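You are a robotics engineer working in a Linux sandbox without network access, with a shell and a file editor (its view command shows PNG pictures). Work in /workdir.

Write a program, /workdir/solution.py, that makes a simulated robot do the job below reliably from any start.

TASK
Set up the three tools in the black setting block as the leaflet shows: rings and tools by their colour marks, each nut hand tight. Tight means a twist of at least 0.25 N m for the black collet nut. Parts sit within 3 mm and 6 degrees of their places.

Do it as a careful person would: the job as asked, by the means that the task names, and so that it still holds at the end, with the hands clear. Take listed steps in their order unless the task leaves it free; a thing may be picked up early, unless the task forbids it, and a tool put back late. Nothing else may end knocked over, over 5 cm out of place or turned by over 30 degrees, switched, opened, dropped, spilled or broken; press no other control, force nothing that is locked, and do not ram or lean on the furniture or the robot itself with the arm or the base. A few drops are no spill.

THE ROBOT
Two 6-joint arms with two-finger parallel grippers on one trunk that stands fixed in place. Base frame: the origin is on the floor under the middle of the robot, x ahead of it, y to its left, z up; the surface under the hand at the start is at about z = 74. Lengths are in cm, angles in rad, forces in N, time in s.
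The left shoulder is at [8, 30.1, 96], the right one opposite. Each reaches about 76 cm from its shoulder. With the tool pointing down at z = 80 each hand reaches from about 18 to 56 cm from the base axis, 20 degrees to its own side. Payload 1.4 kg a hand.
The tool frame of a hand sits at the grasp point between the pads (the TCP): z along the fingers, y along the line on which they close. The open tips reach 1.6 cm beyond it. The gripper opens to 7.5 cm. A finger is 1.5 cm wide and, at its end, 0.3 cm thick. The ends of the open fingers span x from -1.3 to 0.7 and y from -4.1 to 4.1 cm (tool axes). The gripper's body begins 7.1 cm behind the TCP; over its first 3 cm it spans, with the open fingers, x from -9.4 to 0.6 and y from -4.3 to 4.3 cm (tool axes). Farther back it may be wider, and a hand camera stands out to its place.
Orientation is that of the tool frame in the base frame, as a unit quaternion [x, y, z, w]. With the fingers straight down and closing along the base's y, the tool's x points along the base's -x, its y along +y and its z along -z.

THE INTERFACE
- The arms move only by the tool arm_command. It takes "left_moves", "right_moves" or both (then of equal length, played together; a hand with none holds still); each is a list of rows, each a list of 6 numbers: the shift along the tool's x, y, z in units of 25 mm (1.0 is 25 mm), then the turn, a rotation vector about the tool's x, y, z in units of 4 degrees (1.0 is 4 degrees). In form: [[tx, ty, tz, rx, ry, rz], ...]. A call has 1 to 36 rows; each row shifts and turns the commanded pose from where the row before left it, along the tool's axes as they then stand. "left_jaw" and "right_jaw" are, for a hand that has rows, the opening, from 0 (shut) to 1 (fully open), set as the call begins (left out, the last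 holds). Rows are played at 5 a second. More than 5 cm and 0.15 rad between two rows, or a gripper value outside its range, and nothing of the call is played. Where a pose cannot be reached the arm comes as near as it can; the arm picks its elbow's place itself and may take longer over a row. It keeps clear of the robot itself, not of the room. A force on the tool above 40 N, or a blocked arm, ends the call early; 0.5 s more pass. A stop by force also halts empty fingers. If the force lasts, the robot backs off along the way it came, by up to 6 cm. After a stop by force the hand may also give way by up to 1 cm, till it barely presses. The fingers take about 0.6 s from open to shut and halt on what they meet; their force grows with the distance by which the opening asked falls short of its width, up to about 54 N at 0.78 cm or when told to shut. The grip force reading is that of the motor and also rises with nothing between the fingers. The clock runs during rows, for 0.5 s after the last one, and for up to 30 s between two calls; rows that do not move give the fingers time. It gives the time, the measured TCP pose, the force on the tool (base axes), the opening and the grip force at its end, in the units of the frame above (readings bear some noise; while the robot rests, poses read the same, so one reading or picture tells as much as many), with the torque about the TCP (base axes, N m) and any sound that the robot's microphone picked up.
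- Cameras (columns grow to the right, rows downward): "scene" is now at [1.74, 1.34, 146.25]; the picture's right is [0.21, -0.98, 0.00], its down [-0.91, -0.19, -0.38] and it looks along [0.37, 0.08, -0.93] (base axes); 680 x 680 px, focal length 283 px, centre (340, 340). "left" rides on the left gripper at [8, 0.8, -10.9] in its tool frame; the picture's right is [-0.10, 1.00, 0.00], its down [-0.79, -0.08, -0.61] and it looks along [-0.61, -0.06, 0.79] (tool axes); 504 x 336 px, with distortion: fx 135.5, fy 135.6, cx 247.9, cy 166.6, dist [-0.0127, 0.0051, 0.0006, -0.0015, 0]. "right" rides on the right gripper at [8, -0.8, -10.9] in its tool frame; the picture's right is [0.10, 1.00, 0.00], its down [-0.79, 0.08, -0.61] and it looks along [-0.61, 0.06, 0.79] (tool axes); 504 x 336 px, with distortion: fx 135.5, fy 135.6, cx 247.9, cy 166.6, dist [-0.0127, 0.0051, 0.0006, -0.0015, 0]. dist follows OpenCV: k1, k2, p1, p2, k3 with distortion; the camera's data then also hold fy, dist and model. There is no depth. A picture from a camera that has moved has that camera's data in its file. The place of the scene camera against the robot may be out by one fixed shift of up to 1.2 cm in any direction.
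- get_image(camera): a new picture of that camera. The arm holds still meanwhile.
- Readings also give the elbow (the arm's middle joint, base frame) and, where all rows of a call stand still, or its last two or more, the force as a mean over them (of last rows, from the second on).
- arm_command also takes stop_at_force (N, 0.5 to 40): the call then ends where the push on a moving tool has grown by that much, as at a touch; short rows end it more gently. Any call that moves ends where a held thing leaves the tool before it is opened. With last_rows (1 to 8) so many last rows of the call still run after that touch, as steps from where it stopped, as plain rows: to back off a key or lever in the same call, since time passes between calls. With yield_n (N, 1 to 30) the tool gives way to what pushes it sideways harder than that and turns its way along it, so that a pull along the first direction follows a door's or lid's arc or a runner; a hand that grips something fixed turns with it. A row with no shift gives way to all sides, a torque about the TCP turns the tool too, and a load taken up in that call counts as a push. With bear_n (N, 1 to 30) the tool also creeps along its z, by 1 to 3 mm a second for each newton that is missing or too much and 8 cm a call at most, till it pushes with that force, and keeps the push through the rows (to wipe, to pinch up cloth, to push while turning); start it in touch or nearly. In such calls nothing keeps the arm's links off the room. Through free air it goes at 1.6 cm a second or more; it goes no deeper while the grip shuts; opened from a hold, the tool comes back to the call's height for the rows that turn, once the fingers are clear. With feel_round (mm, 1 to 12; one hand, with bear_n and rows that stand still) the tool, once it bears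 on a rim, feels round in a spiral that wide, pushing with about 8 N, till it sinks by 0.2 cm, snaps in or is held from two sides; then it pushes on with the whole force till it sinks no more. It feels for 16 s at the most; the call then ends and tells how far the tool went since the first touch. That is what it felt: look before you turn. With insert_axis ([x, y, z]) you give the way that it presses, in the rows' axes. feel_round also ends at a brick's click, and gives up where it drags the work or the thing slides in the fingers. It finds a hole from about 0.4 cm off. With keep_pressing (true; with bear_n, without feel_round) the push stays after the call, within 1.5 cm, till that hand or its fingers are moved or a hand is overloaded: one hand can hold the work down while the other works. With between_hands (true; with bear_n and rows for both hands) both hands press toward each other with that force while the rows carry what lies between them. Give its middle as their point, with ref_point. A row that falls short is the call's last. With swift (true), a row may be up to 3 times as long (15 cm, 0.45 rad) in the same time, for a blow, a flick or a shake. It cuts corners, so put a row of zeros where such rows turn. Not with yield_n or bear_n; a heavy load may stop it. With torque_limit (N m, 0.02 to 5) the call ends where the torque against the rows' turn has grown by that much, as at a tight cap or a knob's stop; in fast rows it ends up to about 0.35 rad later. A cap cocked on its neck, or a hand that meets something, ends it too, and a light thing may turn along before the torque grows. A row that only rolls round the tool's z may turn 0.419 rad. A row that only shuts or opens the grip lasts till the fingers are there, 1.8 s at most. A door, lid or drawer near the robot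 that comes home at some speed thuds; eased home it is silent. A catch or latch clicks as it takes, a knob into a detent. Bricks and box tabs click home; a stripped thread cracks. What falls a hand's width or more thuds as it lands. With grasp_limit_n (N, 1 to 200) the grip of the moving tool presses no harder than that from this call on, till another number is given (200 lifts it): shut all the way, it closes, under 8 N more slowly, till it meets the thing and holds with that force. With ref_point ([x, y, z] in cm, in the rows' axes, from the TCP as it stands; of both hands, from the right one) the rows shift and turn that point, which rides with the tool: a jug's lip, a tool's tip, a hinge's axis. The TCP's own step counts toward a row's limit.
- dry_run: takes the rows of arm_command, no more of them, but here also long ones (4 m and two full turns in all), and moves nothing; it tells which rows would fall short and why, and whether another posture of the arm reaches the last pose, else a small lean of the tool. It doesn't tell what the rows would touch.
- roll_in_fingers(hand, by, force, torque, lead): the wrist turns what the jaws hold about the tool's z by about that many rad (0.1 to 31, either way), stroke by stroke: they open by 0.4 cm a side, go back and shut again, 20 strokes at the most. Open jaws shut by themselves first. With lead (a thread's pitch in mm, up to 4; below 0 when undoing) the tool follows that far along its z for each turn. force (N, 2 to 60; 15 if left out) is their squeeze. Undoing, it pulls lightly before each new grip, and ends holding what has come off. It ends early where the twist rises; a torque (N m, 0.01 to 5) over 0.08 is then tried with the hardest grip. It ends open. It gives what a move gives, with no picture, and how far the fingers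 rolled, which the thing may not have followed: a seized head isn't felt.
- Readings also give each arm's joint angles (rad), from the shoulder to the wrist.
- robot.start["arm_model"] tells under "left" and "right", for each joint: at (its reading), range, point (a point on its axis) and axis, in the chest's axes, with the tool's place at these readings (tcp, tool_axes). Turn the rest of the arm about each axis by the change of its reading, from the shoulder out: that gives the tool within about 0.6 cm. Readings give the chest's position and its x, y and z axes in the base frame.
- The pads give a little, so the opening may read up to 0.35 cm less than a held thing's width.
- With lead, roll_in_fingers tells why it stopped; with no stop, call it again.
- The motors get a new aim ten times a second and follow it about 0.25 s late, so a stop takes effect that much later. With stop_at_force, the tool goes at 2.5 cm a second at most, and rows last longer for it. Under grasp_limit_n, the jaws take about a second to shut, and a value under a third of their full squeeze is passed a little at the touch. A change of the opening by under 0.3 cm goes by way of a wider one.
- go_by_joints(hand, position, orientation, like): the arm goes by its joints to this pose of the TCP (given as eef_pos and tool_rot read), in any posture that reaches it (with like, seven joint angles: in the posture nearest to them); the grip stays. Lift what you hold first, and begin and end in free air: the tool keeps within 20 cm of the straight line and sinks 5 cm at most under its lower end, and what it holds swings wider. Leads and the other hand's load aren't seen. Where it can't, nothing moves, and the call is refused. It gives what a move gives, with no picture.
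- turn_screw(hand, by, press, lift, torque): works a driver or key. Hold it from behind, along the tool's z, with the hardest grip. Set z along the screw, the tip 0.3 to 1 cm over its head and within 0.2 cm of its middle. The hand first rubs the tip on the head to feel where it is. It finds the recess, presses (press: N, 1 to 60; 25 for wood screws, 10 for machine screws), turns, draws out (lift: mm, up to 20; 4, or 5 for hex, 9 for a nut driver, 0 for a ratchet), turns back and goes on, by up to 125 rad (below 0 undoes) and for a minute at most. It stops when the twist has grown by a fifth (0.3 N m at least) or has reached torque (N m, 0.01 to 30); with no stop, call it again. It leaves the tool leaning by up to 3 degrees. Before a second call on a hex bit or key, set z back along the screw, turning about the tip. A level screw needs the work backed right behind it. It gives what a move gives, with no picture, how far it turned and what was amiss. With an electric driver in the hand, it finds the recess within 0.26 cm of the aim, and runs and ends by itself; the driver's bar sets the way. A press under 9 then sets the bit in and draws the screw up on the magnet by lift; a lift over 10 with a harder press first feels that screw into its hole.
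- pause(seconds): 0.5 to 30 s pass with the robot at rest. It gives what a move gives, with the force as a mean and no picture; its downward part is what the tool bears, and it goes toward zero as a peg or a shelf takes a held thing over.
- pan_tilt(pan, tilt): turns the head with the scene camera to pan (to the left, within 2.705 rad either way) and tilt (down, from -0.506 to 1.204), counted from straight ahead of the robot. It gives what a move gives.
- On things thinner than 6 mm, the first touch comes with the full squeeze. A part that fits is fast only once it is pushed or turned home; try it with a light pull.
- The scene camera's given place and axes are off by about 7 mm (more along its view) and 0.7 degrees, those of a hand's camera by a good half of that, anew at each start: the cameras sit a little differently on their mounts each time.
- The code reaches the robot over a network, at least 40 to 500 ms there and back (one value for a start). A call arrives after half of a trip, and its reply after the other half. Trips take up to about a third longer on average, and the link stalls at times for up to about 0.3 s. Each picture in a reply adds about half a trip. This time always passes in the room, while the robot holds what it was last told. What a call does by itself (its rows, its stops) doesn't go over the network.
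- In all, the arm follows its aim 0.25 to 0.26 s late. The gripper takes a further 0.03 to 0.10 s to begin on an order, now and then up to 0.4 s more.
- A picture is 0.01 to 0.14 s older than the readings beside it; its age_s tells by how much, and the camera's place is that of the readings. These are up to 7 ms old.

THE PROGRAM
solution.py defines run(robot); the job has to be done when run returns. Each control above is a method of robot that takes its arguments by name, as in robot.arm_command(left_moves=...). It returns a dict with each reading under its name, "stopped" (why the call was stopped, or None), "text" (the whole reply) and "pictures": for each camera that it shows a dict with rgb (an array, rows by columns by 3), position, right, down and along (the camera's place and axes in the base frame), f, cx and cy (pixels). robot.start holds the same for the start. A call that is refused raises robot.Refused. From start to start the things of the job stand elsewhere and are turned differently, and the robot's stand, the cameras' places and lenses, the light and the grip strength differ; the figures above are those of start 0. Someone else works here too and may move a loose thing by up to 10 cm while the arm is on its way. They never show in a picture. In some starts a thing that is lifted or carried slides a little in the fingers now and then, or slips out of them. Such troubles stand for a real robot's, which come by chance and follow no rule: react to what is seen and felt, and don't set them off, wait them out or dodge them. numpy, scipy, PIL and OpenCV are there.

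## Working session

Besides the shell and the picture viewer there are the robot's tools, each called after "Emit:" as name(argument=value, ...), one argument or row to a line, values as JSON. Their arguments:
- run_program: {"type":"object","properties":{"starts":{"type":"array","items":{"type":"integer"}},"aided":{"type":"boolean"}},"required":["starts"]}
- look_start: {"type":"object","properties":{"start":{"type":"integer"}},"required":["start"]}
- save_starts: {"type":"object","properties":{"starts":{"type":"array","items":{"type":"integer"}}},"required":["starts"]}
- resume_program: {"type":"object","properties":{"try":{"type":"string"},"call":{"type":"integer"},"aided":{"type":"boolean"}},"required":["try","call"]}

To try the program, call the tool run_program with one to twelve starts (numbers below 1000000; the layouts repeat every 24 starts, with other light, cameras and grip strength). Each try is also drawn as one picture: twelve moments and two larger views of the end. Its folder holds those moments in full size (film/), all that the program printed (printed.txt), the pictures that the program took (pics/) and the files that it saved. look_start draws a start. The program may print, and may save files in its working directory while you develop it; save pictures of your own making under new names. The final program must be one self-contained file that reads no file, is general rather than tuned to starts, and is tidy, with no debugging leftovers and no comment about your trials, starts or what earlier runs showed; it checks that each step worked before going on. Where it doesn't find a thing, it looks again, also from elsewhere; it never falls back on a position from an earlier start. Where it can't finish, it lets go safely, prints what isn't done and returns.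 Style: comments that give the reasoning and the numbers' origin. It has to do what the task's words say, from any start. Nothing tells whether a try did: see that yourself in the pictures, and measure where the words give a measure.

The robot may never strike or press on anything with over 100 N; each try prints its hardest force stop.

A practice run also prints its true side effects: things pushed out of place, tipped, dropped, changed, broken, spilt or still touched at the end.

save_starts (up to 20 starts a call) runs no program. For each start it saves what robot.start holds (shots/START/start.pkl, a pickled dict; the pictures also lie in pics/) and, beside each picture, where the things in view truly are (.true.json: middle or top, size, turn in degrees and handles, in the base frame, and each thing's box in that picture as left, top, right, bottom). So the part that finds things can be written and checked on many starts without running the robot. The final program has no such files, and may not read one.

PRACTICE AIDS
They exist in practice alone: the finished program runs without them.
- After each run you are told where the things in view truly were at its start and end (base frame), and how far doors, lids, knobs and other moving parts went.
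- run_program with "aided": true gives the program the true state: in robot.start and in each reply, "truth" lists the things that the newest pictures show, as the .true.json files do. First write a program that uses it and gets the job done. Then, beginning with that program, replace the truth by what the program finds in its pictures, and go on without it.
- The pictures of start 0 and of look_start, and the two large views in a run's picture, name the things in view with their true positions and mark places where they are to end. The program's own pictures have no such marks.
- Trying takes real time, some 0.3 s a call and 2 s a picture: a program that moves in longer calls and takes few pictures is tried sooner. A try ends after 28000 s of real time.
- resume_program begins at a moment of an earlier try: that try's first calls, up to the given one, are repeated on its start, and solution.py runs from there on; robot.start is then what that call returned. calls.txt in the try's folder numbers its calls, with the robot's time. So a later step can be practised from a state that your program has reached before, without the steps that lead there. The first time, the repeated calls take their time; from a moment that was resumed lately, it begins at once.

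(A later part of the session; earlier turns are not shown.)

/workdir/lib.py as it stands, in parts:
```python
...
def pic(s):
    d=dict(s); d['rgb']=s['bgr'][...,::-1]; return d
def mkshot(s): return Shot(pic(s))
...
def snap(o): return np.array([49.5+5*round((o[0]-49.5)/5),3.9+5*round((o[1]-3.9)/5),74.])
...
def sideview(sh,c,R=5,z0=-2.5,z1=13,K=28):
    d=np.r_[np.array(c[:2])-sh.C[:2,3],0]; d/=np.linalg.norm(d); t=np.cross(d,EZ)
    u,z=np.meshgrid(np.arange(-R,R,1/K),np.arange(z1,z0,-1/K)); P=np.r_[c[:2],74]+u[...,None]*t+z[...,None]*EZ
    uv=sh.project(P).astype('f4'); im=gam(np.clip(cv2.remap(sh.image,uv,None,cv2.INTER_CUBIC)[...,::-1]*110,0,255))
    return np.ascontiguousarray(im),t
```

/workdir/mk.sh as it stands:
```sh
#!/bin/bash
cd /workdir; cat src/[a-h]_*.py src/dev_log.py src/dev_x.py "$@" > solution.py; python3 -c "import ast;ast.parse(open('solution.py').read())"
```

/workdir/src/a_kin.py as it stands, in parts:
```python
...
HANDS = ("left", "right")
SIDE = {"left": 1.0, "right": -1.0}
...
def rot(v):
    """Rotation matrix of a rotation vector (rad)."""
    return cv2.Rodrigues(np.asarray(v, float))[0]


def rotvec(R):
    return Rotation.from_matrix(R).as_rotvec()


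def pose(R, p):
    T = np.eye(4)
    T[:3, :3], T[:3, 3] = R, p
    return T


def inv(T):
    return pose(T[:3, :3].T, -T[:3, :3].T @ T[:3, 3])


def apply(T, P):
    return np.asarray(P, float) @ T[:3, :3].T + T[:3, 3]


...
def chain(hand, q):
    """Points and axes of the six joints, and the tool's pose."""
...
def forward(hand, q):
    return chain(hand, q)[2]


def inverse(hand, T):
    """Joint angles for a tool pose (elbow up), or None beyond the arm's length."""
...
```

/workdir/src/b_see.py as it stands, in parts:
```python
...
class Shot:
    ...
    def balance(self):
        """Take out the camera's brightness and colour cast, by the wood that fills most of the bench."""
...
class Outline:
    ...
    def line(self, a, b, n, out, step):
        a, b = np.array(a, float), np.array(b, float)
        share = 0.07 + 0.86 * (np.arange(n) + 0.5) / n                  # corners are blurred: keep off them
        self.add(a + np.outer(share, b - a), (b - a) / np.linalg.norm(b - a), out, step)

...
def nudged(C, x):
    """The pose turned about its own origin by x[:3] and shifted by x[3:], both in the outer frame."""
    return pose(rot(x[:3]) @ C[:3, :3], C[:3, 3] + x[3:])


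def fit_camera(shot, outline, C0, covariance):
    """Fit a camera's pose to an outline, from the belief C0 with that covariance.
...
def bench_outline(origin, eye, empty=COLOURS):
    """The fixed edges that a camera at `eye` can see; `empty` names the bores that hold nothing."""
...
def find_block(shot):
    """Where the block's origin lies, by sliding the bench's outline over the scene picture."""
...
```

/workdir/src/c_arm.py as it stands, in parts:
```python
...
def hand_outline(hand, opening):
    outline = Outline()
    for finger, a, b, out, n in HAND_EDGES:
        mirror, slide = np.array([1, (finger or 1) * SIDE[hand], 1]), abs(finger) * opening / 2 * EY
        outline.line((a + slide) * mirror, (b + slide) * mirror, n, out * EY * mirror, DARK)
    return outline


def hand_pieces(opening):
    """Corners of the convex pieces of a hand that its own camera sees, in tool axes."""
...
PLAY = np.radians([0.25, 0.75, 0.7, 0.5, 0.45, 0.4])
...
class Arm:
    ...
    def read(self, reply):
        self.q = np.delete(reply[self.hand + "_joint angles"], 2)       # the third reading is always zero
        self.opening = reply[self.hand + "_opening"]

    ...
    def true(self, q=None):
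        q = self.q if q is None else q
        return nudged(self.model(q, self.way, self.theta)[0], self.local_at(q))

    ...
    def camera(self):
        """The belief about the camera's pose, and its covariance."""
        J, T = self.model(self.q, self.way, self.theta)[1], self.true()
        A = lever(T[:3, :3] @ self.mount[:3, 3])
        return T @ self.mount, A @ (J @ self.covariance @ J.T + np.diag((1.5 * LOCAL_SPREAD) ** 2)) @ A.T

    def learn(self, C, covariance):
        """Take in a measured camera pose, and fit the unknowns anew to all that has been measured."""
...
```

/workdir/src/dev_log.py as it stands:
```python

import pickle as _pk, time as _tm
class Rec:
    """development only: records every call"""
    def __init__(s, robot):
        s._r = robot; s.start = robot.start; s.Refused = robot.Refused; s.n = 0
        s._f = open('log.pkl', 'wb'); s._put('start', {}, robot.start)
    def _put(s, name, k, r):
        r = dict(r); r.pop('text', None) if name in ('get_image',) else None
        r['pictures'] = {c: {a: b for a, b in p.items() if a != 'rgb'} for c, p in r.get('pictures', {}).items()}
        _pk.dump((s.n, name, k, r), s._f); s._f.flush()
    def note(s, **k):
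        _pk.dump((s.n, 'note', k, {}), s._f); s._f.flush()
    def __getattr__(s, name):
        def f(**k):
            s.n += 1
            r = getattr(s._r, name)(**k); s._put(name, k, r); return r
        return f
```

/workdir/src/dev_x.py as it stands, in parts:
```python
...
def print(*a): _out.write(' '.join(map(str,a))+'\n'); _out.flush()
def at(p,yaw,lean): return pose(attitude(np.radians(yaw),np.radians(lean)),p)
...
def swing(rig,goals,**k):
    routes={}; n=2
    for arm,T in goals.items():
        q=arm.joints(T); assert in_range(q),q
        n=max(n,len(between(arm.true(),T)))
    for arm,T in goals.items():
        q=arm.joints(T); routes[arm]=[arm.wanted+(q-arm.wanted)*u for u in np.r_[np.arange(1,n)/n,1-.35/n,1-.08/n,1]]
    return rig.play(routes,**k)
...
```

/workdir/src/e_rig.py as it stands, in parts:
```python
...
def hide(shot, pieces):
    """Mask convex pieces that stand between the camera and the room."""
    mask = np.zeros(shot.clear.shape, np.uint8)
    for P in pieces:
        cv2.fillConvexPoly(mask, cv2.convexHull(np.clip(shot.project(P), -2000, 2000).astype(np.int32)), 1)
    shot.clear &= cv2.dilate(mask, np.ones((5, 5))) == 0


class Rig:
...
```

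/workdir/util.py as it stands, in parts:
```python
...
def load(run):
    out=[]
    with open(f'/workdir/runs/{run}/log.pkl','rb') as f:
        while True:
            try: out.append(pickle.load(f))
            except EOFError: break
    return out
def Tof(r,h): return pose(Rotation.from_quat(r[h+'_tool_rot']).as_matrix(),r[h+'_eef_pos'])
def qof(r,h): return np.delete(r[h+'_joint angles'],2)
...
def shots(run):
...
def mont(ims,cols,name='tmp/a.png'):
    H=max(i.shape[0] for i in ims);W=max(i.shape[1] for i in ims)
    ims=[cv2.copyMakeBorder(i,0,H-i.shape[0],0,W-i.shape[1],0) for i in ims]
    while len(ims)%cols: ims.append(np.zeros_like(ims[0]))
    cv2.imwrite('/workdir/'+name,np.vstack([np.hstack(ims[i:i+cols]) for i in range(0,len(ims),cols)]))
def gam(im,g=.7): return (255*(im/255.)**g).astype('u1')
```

```bash
cd /workdir; cat runs/011_start24/out.txt
```

```text
at  chuck err[-0.05  0.07 -0.03] [0.  0.1 0.1]deg F[-0.9 -0.8  1.2] Mz0.00 op6.00 | [42.0, 32.3, 78.9] y-50.0 t0
grip     err[ 0.03  0.03 -0.01] [ 0.1 -0.2  0.1]deg F[-0.9 -0.3  2.5] Mz0.01 op3.93 | [42.0, 32.4, 78.9] y-49.0 t0
lift     err[-0.17 -0.06 -0.28] [-0.2  0.6  0.1]deg F[  0.3   0.  -11.2] Mz-0.02 op3.93 | [41.6, 32.3, 82.4] y-49.0 t1
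over     err[ 0.09 -0.1  -0.  ] [-0.1 -0.2 -0.2]deg F[ 0.4 -0.8 -5. ] Mz-0.01 op3.93 | [49.5, 18.8, 83.5] y-90.0 t0
in 1.0   err[0.02 0.   0.08] [ 0.2 -0.1  0. ]deg F[ 0.3 -0.8 -4.9] Mz0.00 op3.93 | [49.5, 18.9, 81.0] y-89.0 t0
in 0.0   err[-0.03  0.02  0.06] [ 0.2 -0.1  0. ]deg F[-0.5 -0.3 -4.1] Mz0.01 op3.93 | [49.4, 18.9, 80.0] y-89.0 t0
press    err[-0.17  0.05 -0.19] [0.2 0.3 0.3]deg F[-0.7  0.8  2.3] Mz-0.01 op3.93 | [49.4, 18.9, 79.9] y-89.0 t0
eased    err[ 0.    0.01 -0.  ] [-0.   0.   0.2]deg F[-2.   0.5  2.5] Mz-0.05 op3.93 | [49.4, 18.9, 79.9] y-89.0 t0
open     err[ 0.    0.01 -0.  ] [-0.   0.   0.2]deg F[-0.3  0.1  1.8] Mz-0.03 op6.03 | [49.4, 18.9, 79.9] y-89.0 t0
away     err[-0.31  0.04 -0.21] [0.3 0.7 0.1]deg F[-2.1  1.2 -2.1] Mz-0.01 op6.03 | [49.4, 18.9, 79.9] y-89.0 t0
at r ring err[-0.33  0.16 -0.11] [ 0.2  0.8 -0.2]deg F[-0.8  0.   0.9] Mz0.05 op7.50 | [31.7, 27.6, 74.7] y179.0 t0
grip     err[-0.21  0.15 -0.11] [ 0.3  0.5 -0.4]deg F[-1.8  1.   1.4] Mz0.05 op5.24 | [31.7, 27.7, 74.7] y179.0 t0
lift     err[0.29 0.04 0.2 ] [ 0.1 -0.1  0.1]deg F[ 0.   0.1 -1.8] Mz-0.07 op5.22 | [32.1, 27.6, 78.9] y180.0 t0
over     err[-0.16 -0.1  -0.08] [ 0.   0.3 -0.3]deg F[-2.2  0.1  0.5] Mz0.03 op5.22 | [49.4, 18.8, 86.2] y169.0 t1
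in 3.5   err[0.21 0.1  0.4 ] [-0.1 -0.6  0.2]deg F[-0.5 -0.3  1.2] Mz-0.02 op5.22 | [49.8, 19.0, 85.0] y170.0 t1
in 2.0   err[0.24 0.08 0.96] [-0.1 -0.6  0.2]deg F[-0.1 -0.4  4.4] Mz-0.05 op5.22 | [49.8, 19.0, 84.1] y170.0 t1
in 1.0   err[0.23 0.06 1.49] [-0.4 -0.7  0.3]deg F[ 0.6 -1.4  5.7] Mz-0.03 op5.22 | [49.8, 18.9, 83.7] y171.0 t10
in 0.4   err[-0.    0.04  1.47] [-0.4 -0.3  0.4]deg F[-0.1  0.1  5.2] Mz-0.05 op5.21 | [49.6, 18.9, 83.1] y173.0 t17
in 0.0   err[0.03 0.04 1.82] [-0.4 -0.4  0.4]deg F[ 1.  -0.6  6.9] Mz-0.02 op5.21 | [49.5, 18.9, 83.1] y173.0 t17
in -0.4  err[-0.    0.05  2.09] [-0.3 -0.3  0.4]deg F[-0.6 -0.7  9.6] Mz-0.02 op5.21 | [49.5, 18.9, 83.1] y173.0 t17
eased    err[-0.01  0.02  0.16] [-0.1 -0.   0. ]deg F[-2.2 -0.1 -0.9] Mz-0.01 op5.21 | [49.5, 18.9, 83.1] y173.0 t16
open     err[-0.    0.07  0.16] [-0.2  0.   0.1]deg F[-0.6 -0.2 -1.3] Mz-0.05 op7.00 | [49.3, 18.9, 81.5] y171.0 t0
away     err[ 0.09  0.07 -0.18] [-0.2  0.2  0.1]deg F[ 0.4 -0.5 -2.3] Mz0.01 op7.00 | [49.3, 18.9, 81.5] y171.0 t0
at collet err[ 0.04 -0.12  0.03] [-0.3 -0.2 -0. ]deg F[-0.3 -0.2  1.1] Mz-0.02 op5.05 | [38.1, 13.9, 75.7] y-164.0 t0
grip     err[-0.09 -0.13 -0.13] [-0.4  0.1 -0.1]deg F[0.7 0.7 1.1] Mz0.00 op2.37 | [38.0, 13.7, 75.7] y-164.0 t0
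lift     err[-0.05  0.02 -0.14] [ 0.2  0.1 -0.2]deg F[-3.8  1.  -1.8] Mz0.01 op2.37 | [38.1, 14.0, 79.7] y-164.0 t1
over     err[-0.1   0.04  0.03] [0.2 0.2 0. ]deg F[-3.3  0.5 -0.6] Mz0.03 op2.37 | [49.4, 18.9, 87.3] y-154.0 t1
in -1.0  err[ 0.04 -0.01  0.13] [-0.2 -0.3  0.1]deg F[0.  0.2 0.8] Mz0.03 op2.37 | [49.6, 18.9, 85.8] y-154.0 t0
in -1.8  err[-0.01 -0.    0.23] [-0.2 -0.3  0.1]deg F[ 0.1 -0.2  0.9] Mz-0.01 op2.37 | [49.5, 18.9, 85.1] y-154.0 t0
in -2.2  err[-0.14  0.03  0.11] [-0.1  0.1  0.1]deg F[-0.5  0.5  1.2] Mz0.02 op2.37 | [49.5, 18.9, 84.6] y-154.0 t1
in -2.6  err[-0.05  0.06  0.4 ] [-0.3 -0.   0.2]deg F[-3.4 -0.3  3. ] Mz0.06 op2.37 | [49.5, 18.9, 84.5] y-154.0 t1
eased    err[-0.01  0.   -0.02] [-0. -0. -0.]deg F[ 1.1 -0.1 -1.2] Mz-0.01 op2.37 | [49.5, 18.9, 84.5] y-154.0 t1
open     err[-0.01  0.   -0.02] [-0. -0. -0.]deg F[ 0.8 -0.5 -0.9] Mz0.00 op4.47 | [49.4, 18.9, 84.1] y-154.0 t0
away     err[ 0.08 -0.13  0.02] [-0.  -0.1 -0.2]deg F[-2.9  0.8 -2.6] Mz0.03 op4.47 | [49.4, 18.9, 84.1] y-154.0 t0
at et nut err[-0.25  0.24 -0.17] [0.2 0.3 0.1]deg F[-0.2  0.4  1. ] Mz0.02 op6.46 | [33.1, 5.4, 75.2] y-90.0 t0
grip     err[-0.2   0.23 -0.16] [0.1 0.1 0.3]deg F[-0.1  0.3  1.8] Mz-0.02 op4.11 | [33.1, 5.4, 75.2] y-90.0 t0
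lift     err[ 0.08 -0.06  0.07] [-0.1 -0.3  0.1]deg F[ 0.2  0.3 -3.4] Mz-0.03 op4.11 | [33.4, 5.2, 79.3] y-90.0 t0
over     err[ 0.23 -0.16  0.21] [-0.5 -0.8 -0.1]deg F[ 2.9 -1.5 -0.9] Mz-0.02 op4.11 | [49.9, 18.9, 88.0] y-16.0 t1
in 0.6   err[-0.   -0.03  0.08] [-0.1 -0.  -0. ]deg F[ 0.6 -0.6  0. ] Mz-0.01 op4.11 | [49.7, 19.1, 86.8] y-15.0 t0
in 0.0   err[-0.15  0.05  0.06] [ 0.1 -0.  -0. ]deg F[-0.2 -0.1 -1. ] Mz-0.02 op4.11 | [49.5, 19.2, 86.2] y-15.0 t0
in -0.4  err[-0.03  0.01  0.21] [ 0.  -0.2  0. ]deg F[ 0.4 -0.6  2.6] Mz-0.02 op4.11 | [49.6, 19.1, 85.9] y-15.0 t0
in -0.8  err[-0.01  0.01  0.61] [ 0.  -0.2  0. ]deg F[ 0.9 -1.1  5.3] Mz-0.01 op4.11 | [49.6, 19.1, 85.9] y-15.0 t0
turn     err[-0.32  0.15 -0.2 ] [0.3 0.4 0.6]deg F[-0.1  0.4  0.7] Mz0.11 op4.11 | [49.4, 18.9, 85.7] y-65.0 t0
turn     err[-0.14  0.38 -0.25] [0.7 0.3 1. ]deg F[-1.4 -0.6  1.6] Mz0.11 op4.11 | [49.4, 18.9, 85.7] y-115.0 t0
open     err[-0.16  0.23 -0.22] [0.5 0.2 0.4]deg F[ 0.  -0.6  1.1] Mz0.04 op6.01 | [49.4, 18.9, 85.7] y-115.0 t0
grip     err[0.09 0.1  0.13] [ 0.3 -0.2  0.1]deg F[-1.4 -0.7  1.2] Mz0.02 op4.06 | [49.4, 18.9, 85.7] y-115.0 t0
turn     err[-0.02 -0.02  0.  ] [ 0.2 -0.1  0.9]deg F[-0.5  0.7  0.6] Mz0.08 op4.06 | [49.4, 18.9, 85.7] y-164.0 t0
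turn     err[-0.06 -0.03 -0.03] [0.1 0.1 0.4]deg F[-4.7  0.8  0.3] Mz0.04 op4.06 | [49.4, 18.9, 85.7] y145.0 t0
open     err[ 0.06 -0.07  0.04] [-0.  -0.2  0.2]deg F[-0.2 -0.2  0.1] Mz0.02 op5.97 | [49.4, 18.9, 85.7] y145.0 t0
grip     err[-0.   -0.04 -0.01] [0.2 0.1 0. ]deg F[-2.4  1.   0.4] Mz0.02 op4.09 | [49.4, 18.9, 85.7] y145.0 t0
turn     err[-0.03 -0.07 -0.02] [ 0.1 -0.2  0.6]deg F[ 0.1 -0.2 -0.5] Mz0.03 op4.09 | [49.4, 18.9, 85.7] y95.0 t0
turn     err[-0.03  0.03 -0.07] [0.4 0.3 0.1]deg F[-5.2  0.7  0. ] Mz0.07 op4.09 | [49.4, 18.9, 85.6] y45.0 t0
open     err[-0.03  0.01 -0.15] [0.5 0.2 0.1]deg F[ 1.7 -0.9  0.6] Mz-0.01 op5.98 | [49.4, 18.9, 85.6] y45.0 t0
grip     err[ 0.   -0.02  0.04] [0.2 0.3 0.1]deg F[-0.5 -0.2  1.1] Mz0.01 op4.09 | [49.4, 18.9, 85.6] y45.0 t0
turn     err[-0.11 -0.04 -0.02] [0.  0.1 0.6]deg F[-2.4  0.3  0.9] Mz0.07 op4.09 | [49.4, 18.9, 85.6] y-4.0 t0
turn     err[-0.01  0.08  0.02] [0.2 0.2 0.6]deg F[-4.4  0.4  0.9] Mz0.06 op4.09 | [49.4, 18.9, 85.6] y-54.0 t0
open     err[-0.06  0.    0.02] [-0.   0.3  0.3]deg F[-2.8 -0.3 -0.7] Mz0.06 op5.98 | [49.4, 18.9, 85.6] y-55.0 t0
```

```bash
cd /workdir; python3 -c "
from util import *
S=shots('011_start24')[12:]
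print(len(S),[s['n'] for s in S])
def cr(s): 
    im=cv2.resize(gam(s['bgr'])[0:230,140:360][::-1,::-1],None,fx=1.75,fy=1.75,interpolation=cv2.INTER_CUBIC); cv2.putText(im,str(s['n']),(3,14),0,.5,(0,255,255)); return im
mont([cr(S[i]) for i in (4,5,6,8,9,10,11,13,14,15,16,18,19,20,21,23)],4)
"
```

```text
24 [17, 21, 26, 28, 35, 37, 41, 46, 51, 61, 63, 68, 73, 78, 86, 88, 92, 97, 102, 107, 115, 122, 130, 140]
```

View /workdir/tmp/a.png

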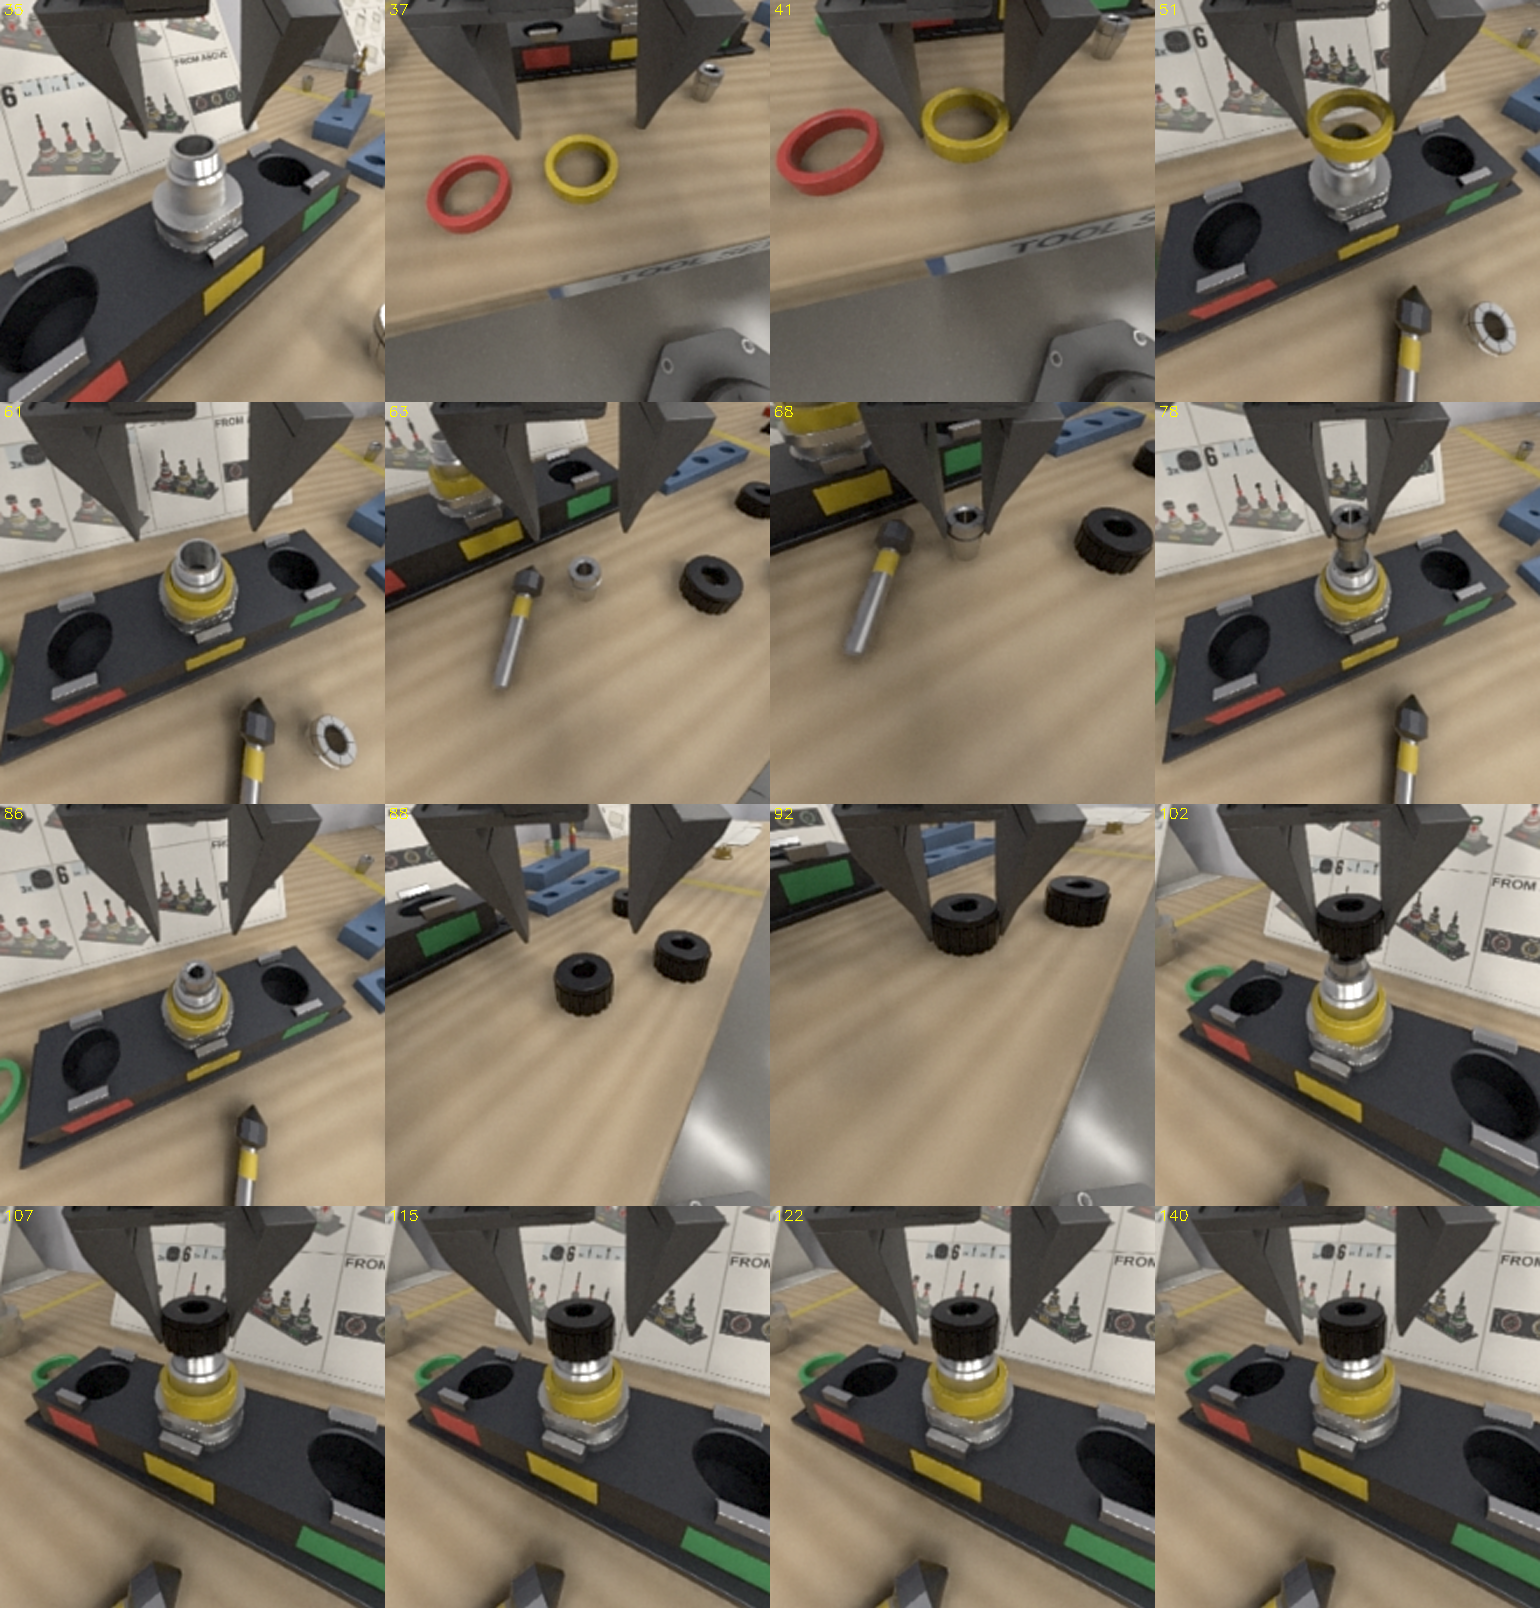

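```bash
cd /workdir
cat > t6.py <<'E'
from lib import *
L=load(sys.argv[1]); h=sys.argv[2]; aim=Tof(L[0][3],h); q0=qof(L[0][3],h); c0=q0; a,b=int(sys.argv[3]),int(sys.argv[4])
for n,name,k,r in L[1:]:
    if name!='arm_command': continue
    for row in k.get(h+'_moves',[]): aim=aim@pose(rot(np.radians(np.array(row[3:])*4)),np.array(row[:3])*2.5)
    q=qof(r,h); c=inverse(h,aim)
    if a<=n<=b: print('%3d r%2d'%(n,len(k.get(h+'_moves',[]))),' | '.join('%6.2f %5.2f'%(np.degrees(q-q0)[j],np.degrees(c-q)[j]) for j in range(6)))
    q0=q;c0=c
E
python3 t6.py 011_start24 left 34 104
```

```text
 34 r 4   0.11  0.21 |  -4.93 -0.94 |  -4.98 -0.53 |  10.66  0.29 |   0.11  0.27 |   0.00  0.22
 36 r19  -7.91 -0.38 | -14.38  0.52 |  35.24  0.50 |  -3.09 -0.43 |   8.31  0.20 |  14.90 -0.16
 38 r 5  -0.40 -0.30 |   6.59  0.77 |   2.98  0.13 |  -9.51 -0.24 |  -0.52 -0.24 |  -0.29 -0.59
 39 r 4   0.23  0.11 |   2.69  0.45 |   0.11  0.17 |  -1.89 -0.82 |   0.34  0.40 |  -0.40 -0.22
 40 r 6   0.06  0.05 |   0.00  0.48 |   0.00  0.17 |  -0.29 -0.48 |   0.06  0.36 |  -0.11 -0.14
 42 r 4   0.00  0.05 |   0.00  0.46 |   0.00  0.15 |   0.00 -0.48 |   0.00  0.36 |  -0.11 -0.02
 43 r 7   0.11  0.19 |  -8.19 -1.07 |  -3.50 -0.08 |  11.12 -0.27 |   0.00  0.25 |   0.74  0.45
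 44 r 6   0.23  0.03 | -13.52 -0.62 | -11.63 -0.49 |  24.58  0.24 |  -0.29 -0.29 |   0.17  0.32
 45 r10   9.00  0.16 |  43.32  0.10 | -55.29  0.99 |  12.43 -0.71 |  -0.17 -0.23 |  -0.80 -0.45
 47 r 4   0.00  0.28 |   0.11  0.19 |   3.21  0.54 |  -2.92 -0.32 |   0.17  0.27 |   0.00 -0.45
 48 r 2   0.17  0.31 |   0.00  0.22 |  -0.63 -0.09 |   1.32 -0.40 |   0.11  0.39 |  -0.17 -0.29
 49 r 2   0.23  0.13 |   0.00  0.24 |   0.11  0.84 |  -1.20 -0.62 |  -0.11 -0.03 |   0.40  0.17
 50 r 2  -0.40 -0.39 |   0.11  0.15 |   0.29  0.67 |   0.46 -0.30 |  -0.17 -0.17 |  -0.40 -0.24
 52 r 6  -0.34 -0.21 |   0.40  0.57 |   2.12  0.93 |  -3.55 -0.80 |   0.29  0.31 |   0.29  0.22
 53 r 6   0.00 -0.22 |   0.57  0.91 |   1.20  1.67 |  -1.83 -1.84 |   0.00  0.48 |   0.00  0.22
 54 r 5  -0.06 -0.16 |   0.11  1.48 |   0.92  1.92 |  -1.20 -2.50 |  -0.23  0.68 |   0.00  0.18
 55 r 4   0.06 -0.22 |   0.29  1.64 |   0.97  1.59 |  -0.86 -2.74 |  -0.06  0.70 |   0.17 -0.02
 56 r 3   0.00 -0.22 |   0.00  1.95 |   0.11  1.88 |  -0.23 -3.24 |   0.00  0.66 |   0.00 -0.04
 57 r 3   0.00 -0.22 |   0.11  2.16 |   0.11  2.16 |  -0.11 -3.85 |   0.00  0.61 |   0.00 -0.06
 58 r 3  -0.06 -0.33 |  -0.29 -0.81 |  -0.11 -0.06 |   0.34 -0.50 |  -0.23 -0.08 |   0.00  0.30
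 59 r 4  -0.11 -0.21 |   0.00 -0.81 |   0.00 -0.06 |   0.00 -0.50 |  -0.11  0.04 |   0.00  0.30
 60 r 4   0.00 -0.15 |  -2.01 -1.36 |  -7.39  0.08 |   9.57 -0.23 |   0.00  0.10 |   0.00  0.31
 62 r15  13.29  0.06 | -14.73  0.57 |  38.16  0.72 | -24.01 -0.47 |   1.32  0.12 |   2.41  0.20
 64 r 5   0.00  0.21 |   4.58  0.63 |   3.09  0.76 |  -6.88 -0.84 |  -0.17 -0.41 |   0.00  0.33
 65 r 2   0.11  0.21 |   0.23  0.51 |   0.00  0.79 |  -0.23 -0.93 |   0.00 -0.62 |   0.11  0.24
 66 r 3   0.06  0.13 |   1.20  0.60 |   0.63  0.73 |  -2.29 -0.68 |  -0.40 -0.44 |  -0.11 -0.24
 67 r 6   0.00  0.19 |   0.17  0.42 |   0.17  0.57 |  -0.17 -0.53 |  -0.23 -0.23 |   0.00 -0.21
 69 r 4   0.00  0.19 |   0.00  0.30 |   0.00  0.49 |   0.00 -0.56 |   0.00 -0.25 |   0.00 -0.21
 70 r 6  -0.34 -0.25 |  -5.16 -1.28 |  -2.98 -0.08 |   8.31 -0.22 |   0.69  0.24 |  -0.17 -0.15
 71 r 7   0.00 -0.34 |  -8.71 -1.28 | -17.07 -0.18 |  25.78 -0.14 |  -0.29 -0.57 |   0.11  0.02
 72 r 8 -12.72 -0.35 |  22.06  0.14 | -26.41  1.11 |   4.18 -0.90 |  -0.57 -0.45 |  -2.64 -0.22
 74 r 4   0.17  0.17 |   0.34  0.14 |   3.27  0.96 |  -3.21 -0.85 |   0.17  0.48 |   0.00 -0.15
 75 r 2   0.23  0.15 |   0.00 -0.09 |   0.00  0.15 |  -0.06 -0.63 |   0.23  0.42 |   0.11 -0.18
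 76 r 2  -0.11 -0.01 |  -0.11 -0.38 |  -0.17  0.10 |   0.06 -0.15 |   0.00  0.04 |  -0.11 -0.20
 77 r 2  -0.17 -0.27 |   0.11  0.13 |   0.00  0.21 |   0.40 -0.42 |  -0.11 -0.41 |   0.00 -0.14
 79 r 6  -0.11 -0.30 |   0.29  0.45 |   2.98  0.75 |  -3.90 -0.68 |  -0.29 -0.24 |   0.00 -0.23
 80 r 4   0.00 -0.31 |   0.17  0.62 |   1.32  0.70 |  -1.49 -0.80 |   0.00 -0.25 |   0.00 -0.23
 81 r 3   0.00 -0.31 |   0.34  0.46 |   0.63  0.68 |  -0.57 -1.03 |   0.00 -0.25 |   0.00 -0.23
 82 r 3  -0.11 -0.20 |   0.06  0.60 |   0.17  1.09 |  -0.40 -1.42 |  -0.11 -0.13 |   0.00 -0.23
 83 r 3   0.00 -0.37 |  -0.17 -1.20 |   0.11  0.21 |   0.00 -0.24 |   0.00 -0.39 |   0.00 -0.06
 84 r 4   0.00 -0.37 |   0.00 -1.20 |   0.00  0.21 |   0.00 -0.24 |   0.00 -0.39 |   0.00 -0.06
 85 r 4   0.23 -0.43 |  -1.20 -1.44 |  -9.51  0.53 |  10.66 -0.43 |   0.00 -0.35 |   0.00  0.04
 87 r18  28.76  0.02 | -20.63  0.67 |  61.31  0.92 | -55.58 -1.05 |  -0.40  0.37 |  -1.09  0.12
 89 r 5  -0.40 -0.31 |   6.30  0.66 |   2.18  0.91 |  -8.71 -1.03 |  -0.52 -0.25 |   0.00  0.06
 90 r 4   0.34  0.02 |   1.83  0.73 |   0.92  0.30 |  -2.41 -0.80 |   0.29  0.49 |   0.00 -0.24
 91 r 6   0.00  0.04 |   0.00  0.72 |   0.00  0.40 |  -0.11 -0.71 |   0.11  0.38 |   0.11 -0.27
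 93 r 4   0.06 -0.02 |   0.00  0.47 |   0.00  0.24 |   0.00 -1.12 |   0.00  0.35 |  -0.11 -0.15
 94 r 7  -0.17 -0.11 |  -7.10 -1.18 |  -2.69 -0.43 |   9.34 -0.48 |  -0.11 -0.22 |   0.00 -0.31
 95 r 6  -0.11  0.11 | -13.01 -1.24 | -14.84 -0.45 |  28.19 -0.40 |  -0.40  0.15 |  -0.23 -0.25
 96 r19 -25.78 -0.32 |  22.00  0.06 | -25.38  0.99 |  10.71 -1.32 |  19.25  0.51 |  46.41  0.39
 98 r 4   0.46  0.14 |   0.97  0.00 |   2.23  0.87 |  -2.69 -1.50 |   0.29  0.42 |   0.52 -0.05
 99 r 2   0.00  0.18 |  -0.17 -1.42 |   0.00  0.60 |  -0.52 -1.18 |  -0.63  0.09 |  -0.52 -0.33
100 r 2   0.11  0.11 |   0.00 -1.63 |   0.00  0.26 |   0.92 -1.00 |   0.74  0.38 |   0.23 -0.05
101 r 2  -0.29 -0.22 |  -0.29 -1.37 |   0.00 -0.04 |  -1.15 -0.98 |  -0.52  0.02 |   0.00 -0.21
103 r 5   0.00 -0.25 |   0.97  0.22 |   1.26  0.90 |  -1.20 -1.13 |   0.29  0.54 |   0.00 -0.13
104 r 4   0.00 -0.25 |   0.11  0.51 |   1.32  0.39 |  -1.38 -0.97 |   0.11  0.40 |   0.00 -0.15
```

```bash
cd /workdir; cat > src/exp6.py <<'E'
def run(robot):
    robot=Rec(robot); rig=Rig(robot); A=list(rig.arms.values()); rng=np.random.default_rng(0)
    swing(rig,{a:at([56,22*SIDE[a.hand],92],-5*SIDE[a.hand],30) for a in A})
    q0={a:a.q.copy() for a in A}; d=np.array([1,1,1,-1,1,1.]); P=PLAY*[1,1,1,.7,.8,.8]
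    def raw(seq):
        k={}
        for a in A:
            rows=[]
            for dq in seq:
                T=forward(a.hand,q0[a]+dq); s=inv(a.aim)@T; a.aim=T; rows.append([*(s[:3,3]/2.5).tolist(),*(np.degrees(rotvec(s[:3,:3]))/4).tolist()])
            k[a.hand+'_moves']=rows
        r=robot.arm_command(**k)
        for a in A: a.read(r)
        return [q0[a]+seq[-1]-a.q for a in A]
    sg=np.array([1,1,-1,1,-1,1.])
    S={'appr':lambda t:[t-d*(P+.012)]*2+[t+d*(P-.012*u) for u in(.9,.55,.25,.07,0)],
       'appr+wait':lambda t:[t-d*(P+.012)]*2+[t+d*(P-.012*u) for u in(.9,.55,.25,.07,0,0,0,0)],
       'dith1':lambda t:[t+sg*P*u*(-1)**i for i,u in enumerate(np.linspace(2.6,.8,10))]+[t],
       'dith2':lambda t:[t+sg*P*u*(-1)**(i//2) for i,u in enumerate(np.repeat(np.linspace(1.7,.7,6),2))]+[t],
       'jump':None,'jump+wait':None}
    for name,f in S.items():
        E=[]; last=np.zeros(6)
        for k in range(12):
            t=rng.normal(size=6)*.005
            if f: E.append(raw(f(t)))
            else:
                w=np.sign(t-last); last=t; E.append(np.array(raw([t+w*P]*(2 if name=='jump' else 5)))-w*P)
        E=np.array(E)
        for i,a in enumerate(A):
            Pt,Ax,T=chain(a.hand,q0[a]); J=np.cross(Ax,T[:3,3]-Pt)
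            print('%-10s'%name,a.hand[0],'mean',np.degrees(E[:,i].mean(0)),'sd',np.degrees(E[:,i].std(0)),'xyz',(E[:,i]@J).std(0))
E
./mk.sh src/exp6.py
```

```text
(no output)
```

Emit:
run_program(
  starts=[24,29],
)

```text
start 24: the program ran to its end; ended at 166 s after 73 calls; force stops 0; side effects: none; picture: runs/012_start24/film.png
truly, at the start (base frame, cm): bare collet chuck middle [42.0, 32.3, 78.9], turned -50.0 degrees; red marker ring middle [31.3, 35.5, 74.7], turned -123.0 degrees; spring collet middle [36.8, -23.3, 75.7], turned 47.0 degrees; twist drill middle [55.4, -18.7, 80.2], turned 14.0 degrees; bare collet chuck middle [51.8, 51.2, 78.9], turned 7.0 degrees; yellow marker ring middle [31.7, 27.6, 74.7], turned 179.0 degrees; spring collet middle [38.1, 13.9, 75.7], turned -164.0 degrees; countersink middle [35.5, 21.4, 78.3], turned 43.0 degrees; bare collet chuck middle [40.9, 57.2, 78.9], turned -52.0 degrees; green marker ring middle [50.8, 38.6, 74.7], turned 73.0 degrees; spring collet middle [67.2, -23.4, 75.7], turned -154.0 degrees; edge finder middle [54.1, -13.4, 80.1], turned 14.0 degrees; black collet nut middle [33.1, 5.4, 75.2], turned -90.0 degrees; black collet nut middle [28.8, -1.7, 75.2], turned -47.0 degrees; black collet nut middle [37.1, -8.1, 75.2], turned 96.0 degrees; collet stand middle [45.9, -9.1, 74.8], turned -90.0 degrees
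truly, at the end (base frame, cm): bare collet chuck middle [42.0, 32.3, 78.9], turned -50.0 degrees; red marker ring middle [31.3, 35.5, 74.7], turned -123.0 degrees; spring collet middle [36.8, -23.3, 75.7], turned 47.0 degrees; twist drill middle [55.4, -18.7, 80.2], turned 14.0 degrees; bare collet chuck middle [51.8, 51.2, 78.9], turned 7.0 degrees; yellow marker ring middle [31.7, 27.6, 74.7], turned 179.0 degrees; spring collet middle [38.1, 13.9, 75.7], turned -164.0 degrees; countersink middle [35.5, 21.4, 78.3], turned 43.0 degrees; bare collet chuck middle [40.9, 57.2, 78.9], turned -52.0 degrees; green marker ring middle [50.8, 38.6, 74.7], turned 73.0 degrees; spring collet middle [67.2, -23.4, 75.7], turned -154.0 degrees; edge finder middle [54.1, -13.4, 80.1], turned 14.0 degrees; black collet nut middle [33.1, 5.4, 75.2], turned -90.0 degrees; black collet nut middle [28.8, -1.7, 75.2], turned -47.0 degrees; black collet nut middle [37.1, -8.1, 75.2], turned 96.0 degrees; tool setting leaflet middle [71.4, 19.9, 87.3], turned -92.0 degrees

start 29: the program ran to its end; ended at 181 s after 73 calls; force stops 0; side effects: none; picture: runs/012_start29/film.png
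truly, at the start (base frame, cm): bare collet chuck middle [55.5, 40.3, 78.9], turned 40.0 degrees; red marker ring middle [45.3, 24.9, 74.7], turned 39.0 degrees; spring collet middle [54.1, -28.9, 75.7], turned 60.0 degrees; twist drill middle [64.3, -27.2, 80.2], turned 0.0 degrees; bare collet chuck middle [35.7, 20.2, 78.9], turned -176.0 degrees; yellow marker ring middle [45.7, 7.2, 74.7], turned 37.0 degrees; spring collet middle [44.5, -16.1, 75.7], turned -130.0 degrees; countersink middle [61.0, 7.4, 78.3], turned 158.0 degrees; bare collet chuck middle [56.1, 27.5, 78.9], turned -115.0 degrees; green marker ring middle [41.5, 36.4, 74.7], turned 2.0 degrees; spring collet middle [43.7, -36.5, 75.7], turned -160.0 degrees; edge finder middle [64.3, -21.7, 80.1], turned 0.0 degrees; black collet nut middle [36.4, 2.8, 75.2], turned -102.0 degrees; black collet nut middle [44.9, -0.6, 75.2], turned -180.0 degrees; black collet nut middle [40.8, -25.9, 75.2], turned -125.0 degrees; square flange middle [42.9, -45.1, 74.8], turned -95.0 degrees
truly, at the end (base frame, cm): bare collet chuck middle [55.5, 40.3, 78.9], turned 40.0 degrees; red marker ring middle [45.3, 24.9, 74.7], turned 39.0 degrees; spring collet middle [54.1, -28.9, 75.7], turned 60.0 degrees; twist drill middle [64.3, -27.2, 80.2], turned 0.0 degrees; bare collet chuck middle [35.7, 20.2, 78.9], turned -176.0 degrees; yellow marker ring middle [45.7, 7.2, 74.7], turned 37.0 degrees; spring collet middle [44.5, -16.1, 75.7], turned -130.0 degrees; countersink middle [61.0, 7.4, 78.3], turned 158.0 degrees; bare collet chuck middle [56.1, 27.5, 78.9], turned -115.0 degrees; green marker ring middle [41.5, 36.4, 74.7], turned 2.0 degrees; spring collet middle [43.7, -36.5, 75.7], turned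 -160.0 degrees; edge finder middle [64.3, -21.7, 80.1], turned 0.0 degrees; black collet nut middle [36.4, 2.8, 75.2], turned -102.0 degrees; black collet nut middle [44.9, -0.6, 75.2], turned -180.0 degrees; black collet nut middle [40.8, -25.9, 75.2], turned -125.0 degrees; collet stand middle [52.4, -20.9, 74.8], turned -102.0 degrees
```

```bash
cd /workdir; cat runs/012_start*/out.txt
```

```text
appr       l mean [ 0.24  0.87 -0.2   0.21  0.46  0.43] sd [0.08 0.17 0.25 0.23 0.1  0.1 ] xyz [0.05 0.06 0.15]
appr       r mean [ 0.32  0.93  0.08 -0.04  0.54  0.36] sd [0.09 0.13 0.22 0.22 0.17 0.1 ] xyz [0.04 0.05 0.1 ]
appr+wait  l mean [ 0.17  0.98 -0.78  0.7   0.37  0.5 ] sd [0.08 0.2  0.3  0.23 0.15 0.09] xyz [0.06 0.04 0.19]
appr+wait  r mean [ 0.27  1.14 -0.6   0.52  0.41  0.44] sd [0.09 0.2  0.21 0.16 0.19 0.15] xyz [0.03 0.04 0.13]
dith1      l mean [-0.21  0.11 -1.06  0.83 -0.18 -0.02] sd [0.08 0.12 0.19 0.17 0.08 0.07] xyz [0.03 0.06 0.09]
dith1      r mean [-0.09  0.46 -1.31  0.84 -0.16  0.05] sd [0.07 0.08 0.15 0.14 0.07 0.1 ] xyz [0.07 0.06 0.08]
dith2      l mean [-0.28  0.23 -1.4   0.95 -0.23 -0.04] sd [0.08 0.1  0.18 0.11 0.1  0.09] xyz [0.07 0.06 0.13]
dith2      r mean [-0.13  0.53 -1.53  0.95 -0.19  0.03] sd [0.08 0.14 0.22 0.18 0.12 0.11] xyz [0.07 0.05 0.13]
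jump       l mean [-0.23  0.33 -1.28  0.83 -0.22  0.06] sd [0.12 0.15 0.29 0.25 0.15 0.12] xyz [0.16 0.13 0.23]
jump       r mean [-0.02  0.76 -1.71  1.01 -0.17  0.04] sd [0.13 0.13 0.44 0.27 0.15 0.12] xyz [0.16 0.14 0.27]
jump+wait  l mean [-0.24  0.24 -1.29  0.93 -0.14  0.01] sd [0.12 0.23 0.36 0.31 0.16 0.06] xyz [0.19 0.1  0.3 ]
jump+wait  r mean [-0.09  0.66 -1.65  0.94 -0.09 -0.02] sd [0.13 0.24 0.45 0.25 0.17 0.09] xyz [0.21 0.11 0.35]
appr       l mean [ 0.25  0.94 -0.05  0.04  0.37  0.55] sd [0.09 0.2  0.26 0.22 0.14 0.13] xyz [0.06 0.06 0.12]
appr       r mean [ 0.18  0.96 -0.28  0.2   0.36  0.38] sd [0.08 0.15 0.23 0.16 0.14 0.14] xyz [0.06 0.07 0.2 ]
appr+wait  l mean [ 0.25  1.17 -0.78  0.55  0.36  0.46] sd [0.06 0.16 0.29 0.22 0.13 0.09] xyz [0.07 0.05 0.17]
appr+wait  r mean [ 0.21  1.17 -0.8   0.62  0.46  0.4 ] sd [0.07 0.2  0.34 0.24 0.12 0.14] xyz [0.09 0.06 0.2 ]
dith1      l mean [-0.06  0.34 -1.24  0.91 -0.06  0.04] sd [0.08 0.1  0.24 0.2  0.07 0.09] xyz [0.06 0.07 0.11]
dith1      r mean [-0.12  0.35 -1.29  0.88 -0.01  0.13] sd [0.05 0.1  0.12 0.13 0.1  0.09] xyz [0.06 0.04 0.07]
dith2      l mean [-0.09  0.21 -1.21  0.91 -0.07  0.04] sd [0.06 0.17 0.31 0.18 0.1  0.12] xyz [0.06 0.06 0.1 ]
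dith2      r mean [-0.17  0.35 -1.23  0.71 -0.09  0.07] sd [0.05 0.12 0.23 0.16 0.07 0.11] xyz [0.05 0.05 0.13]
jump       l mean [-0.03  0.48 -1.53  1.1   0.07 -0.05] sd [0.11 0.21 0.38 0.26 0.13 0.11] xyz [0.17 0.12 0.24]
jump       r mean [-0.07  0.34 -1.02  0.54 -0.07  0.08] sd [0.1  0.22 0.4  0.2  0.15 0.18] xyz [0.16 0.12 0.28]
jump+wait  l mean [-0.15  0.35 -1.36  0.97 -0.03  0.02] sd [0.1  0.23 0.37 0.33 0.15 0.11] xyz [0.13 0.07 0.24]
jump+wait  r mean [-0.12  0.38 -1.05  0.44  0.01  0.06] sd [0.07 0.23 0.5  0.29 0.13 0.15] xyz [0.17 0.07 0.28]
```

```bash
cd /workdir
cat >> lib.py <<'E'
def recal(run,upto=10**9):
    """calibrated shots of a logged run (re-fitted offline)"""
    S=shots(run); start=dict(load(run)[0][3]); start['pictures']={s['cam']:pic(s) for s in S[:3]}
    sc=mkshot(S[3]); sc.balance(); origin=snap(find_block(sc)); arms={h:Arm(h,start) for h in HANDS}; out=[]
    for s in S[4:6]:
        a=arms[s['cam']]; a.read(s['last']); sh=mkshot(s); sh.image/=np.median(sh.image)
        a.mount=nudged(a.mount,fit_camera(sh,hand_outline(a.hand,a.opening),a.mount,np.diag([.005]*3+[.45]*3)**2)[0])
    for s in S[6:]:
        if s['cam']=='scene' or s['n']>upto: continue
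        a=arms[s['cam']]; q0=a.q; a.read(s['last']); a.way=np.clip(a.way+(a.q-q0)/.002,-1,1)
        sh=mkshot(s); sh.C,prior=a.camera(); hide(sh,[apply(a.true(),P) for P in hand_pieces(a.opening)]); sh.balance()
        x,cov,share=fit_camera(sh,bench_outline(origin,sh.C[:3,3]),sh.C,prior)
        wide=np.linalg.inv(np.linalg.inv(cov)-.96*np.linalg.inv(prior)); a.learn(nudged(sh.C,wide@np.linalg.solve(cov,x)),wide); sh.C=a.camera()[0]
        sh.truth=s['truth']; sh.n=s['n']; sh.T=a.true(); sh.softened={}; out.append(sh)
    return origin,out
E
python3 - <<'E'
from lib import *
o,S=recal('011_start24'); pickle.dump((o,S),open('tmp/r011.pkl','wb')); D={s.n:s for s in S}
ims=[]
for n,name,R,z0,z1 in ((17,'chuck',4,-1,11.5),(21,'chuck',4,-1,11.5),(26,'chuck',4,-1,11.5),(35,'chuck',4,-1,11.5)):
    sh=D[n]; t=min([t for t in sh.truth if name in t['name']],key=lambda t:np.linalg.norm(t['centre']-sh.T[:3,3])); f=t['foot_top_z'][0]-74; K=50
    im,_=sideview(sh,t['centre'],R,f+z0,f+z1,K); d=t['centre']-sh.C[:3,3]; print(n,t,sh.C[2,3]-74-f,np.hypot(*d[:2]))
    for z in range(0,12): cv2.line(im,(0,int((z1-z)*K)),(400,int((z1-z)*K)),(255,0,255) if z%5 else (0,255,255)) if 0 else [cv2.circle(im,(int((R+r)*K),int((z1-z)*K)),1,(255,0,255) if z%5 else (0,255,255),-1) for r in range(-3,4)]
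    ims.append(im)
mont(ims,4)
E
```

```text
17 {'name': 'bare collet chuck', 'centre': [42.0, 32.3, 78.9], 'size': [6.3, 5.3, 9.8], 'yaw': -50.0, 'tilt': 0, 'foot_top_z': [74.0, 83.8]} 17.553263837581554 12.696879460990338
21 {'name': 'bare collet chuck', 'centre': [42.0, 32.4, 78.9], 'size': [6.3, 5.3, 9.8], 'yaw': -49.0, 'tilt': 0, 'foot_top_z': [74.0, 83.8]} 12.851303145641978 12.702130464976745
26 {'name': 'bare collet chuck', 'centre': [49.7, 18.8, 85.2], 'size': [6.3, 5.3, 9.8], 'yaw': -90.0, 'tilt': 0, 'foot_top_z': [80.3, 90.1]} 12.680229486901169 12.836516588608498
35 {'name': 'bare collet chuck', 'centre': [49.4, 18.9, 79.9], 'size': [6.3, 5.3, 9.8], 'yaw': -89.0, 'tilt': 0, 'foot_top_z': [75.0, 84.8]} 17.66927930067868 13.02820094087129
```

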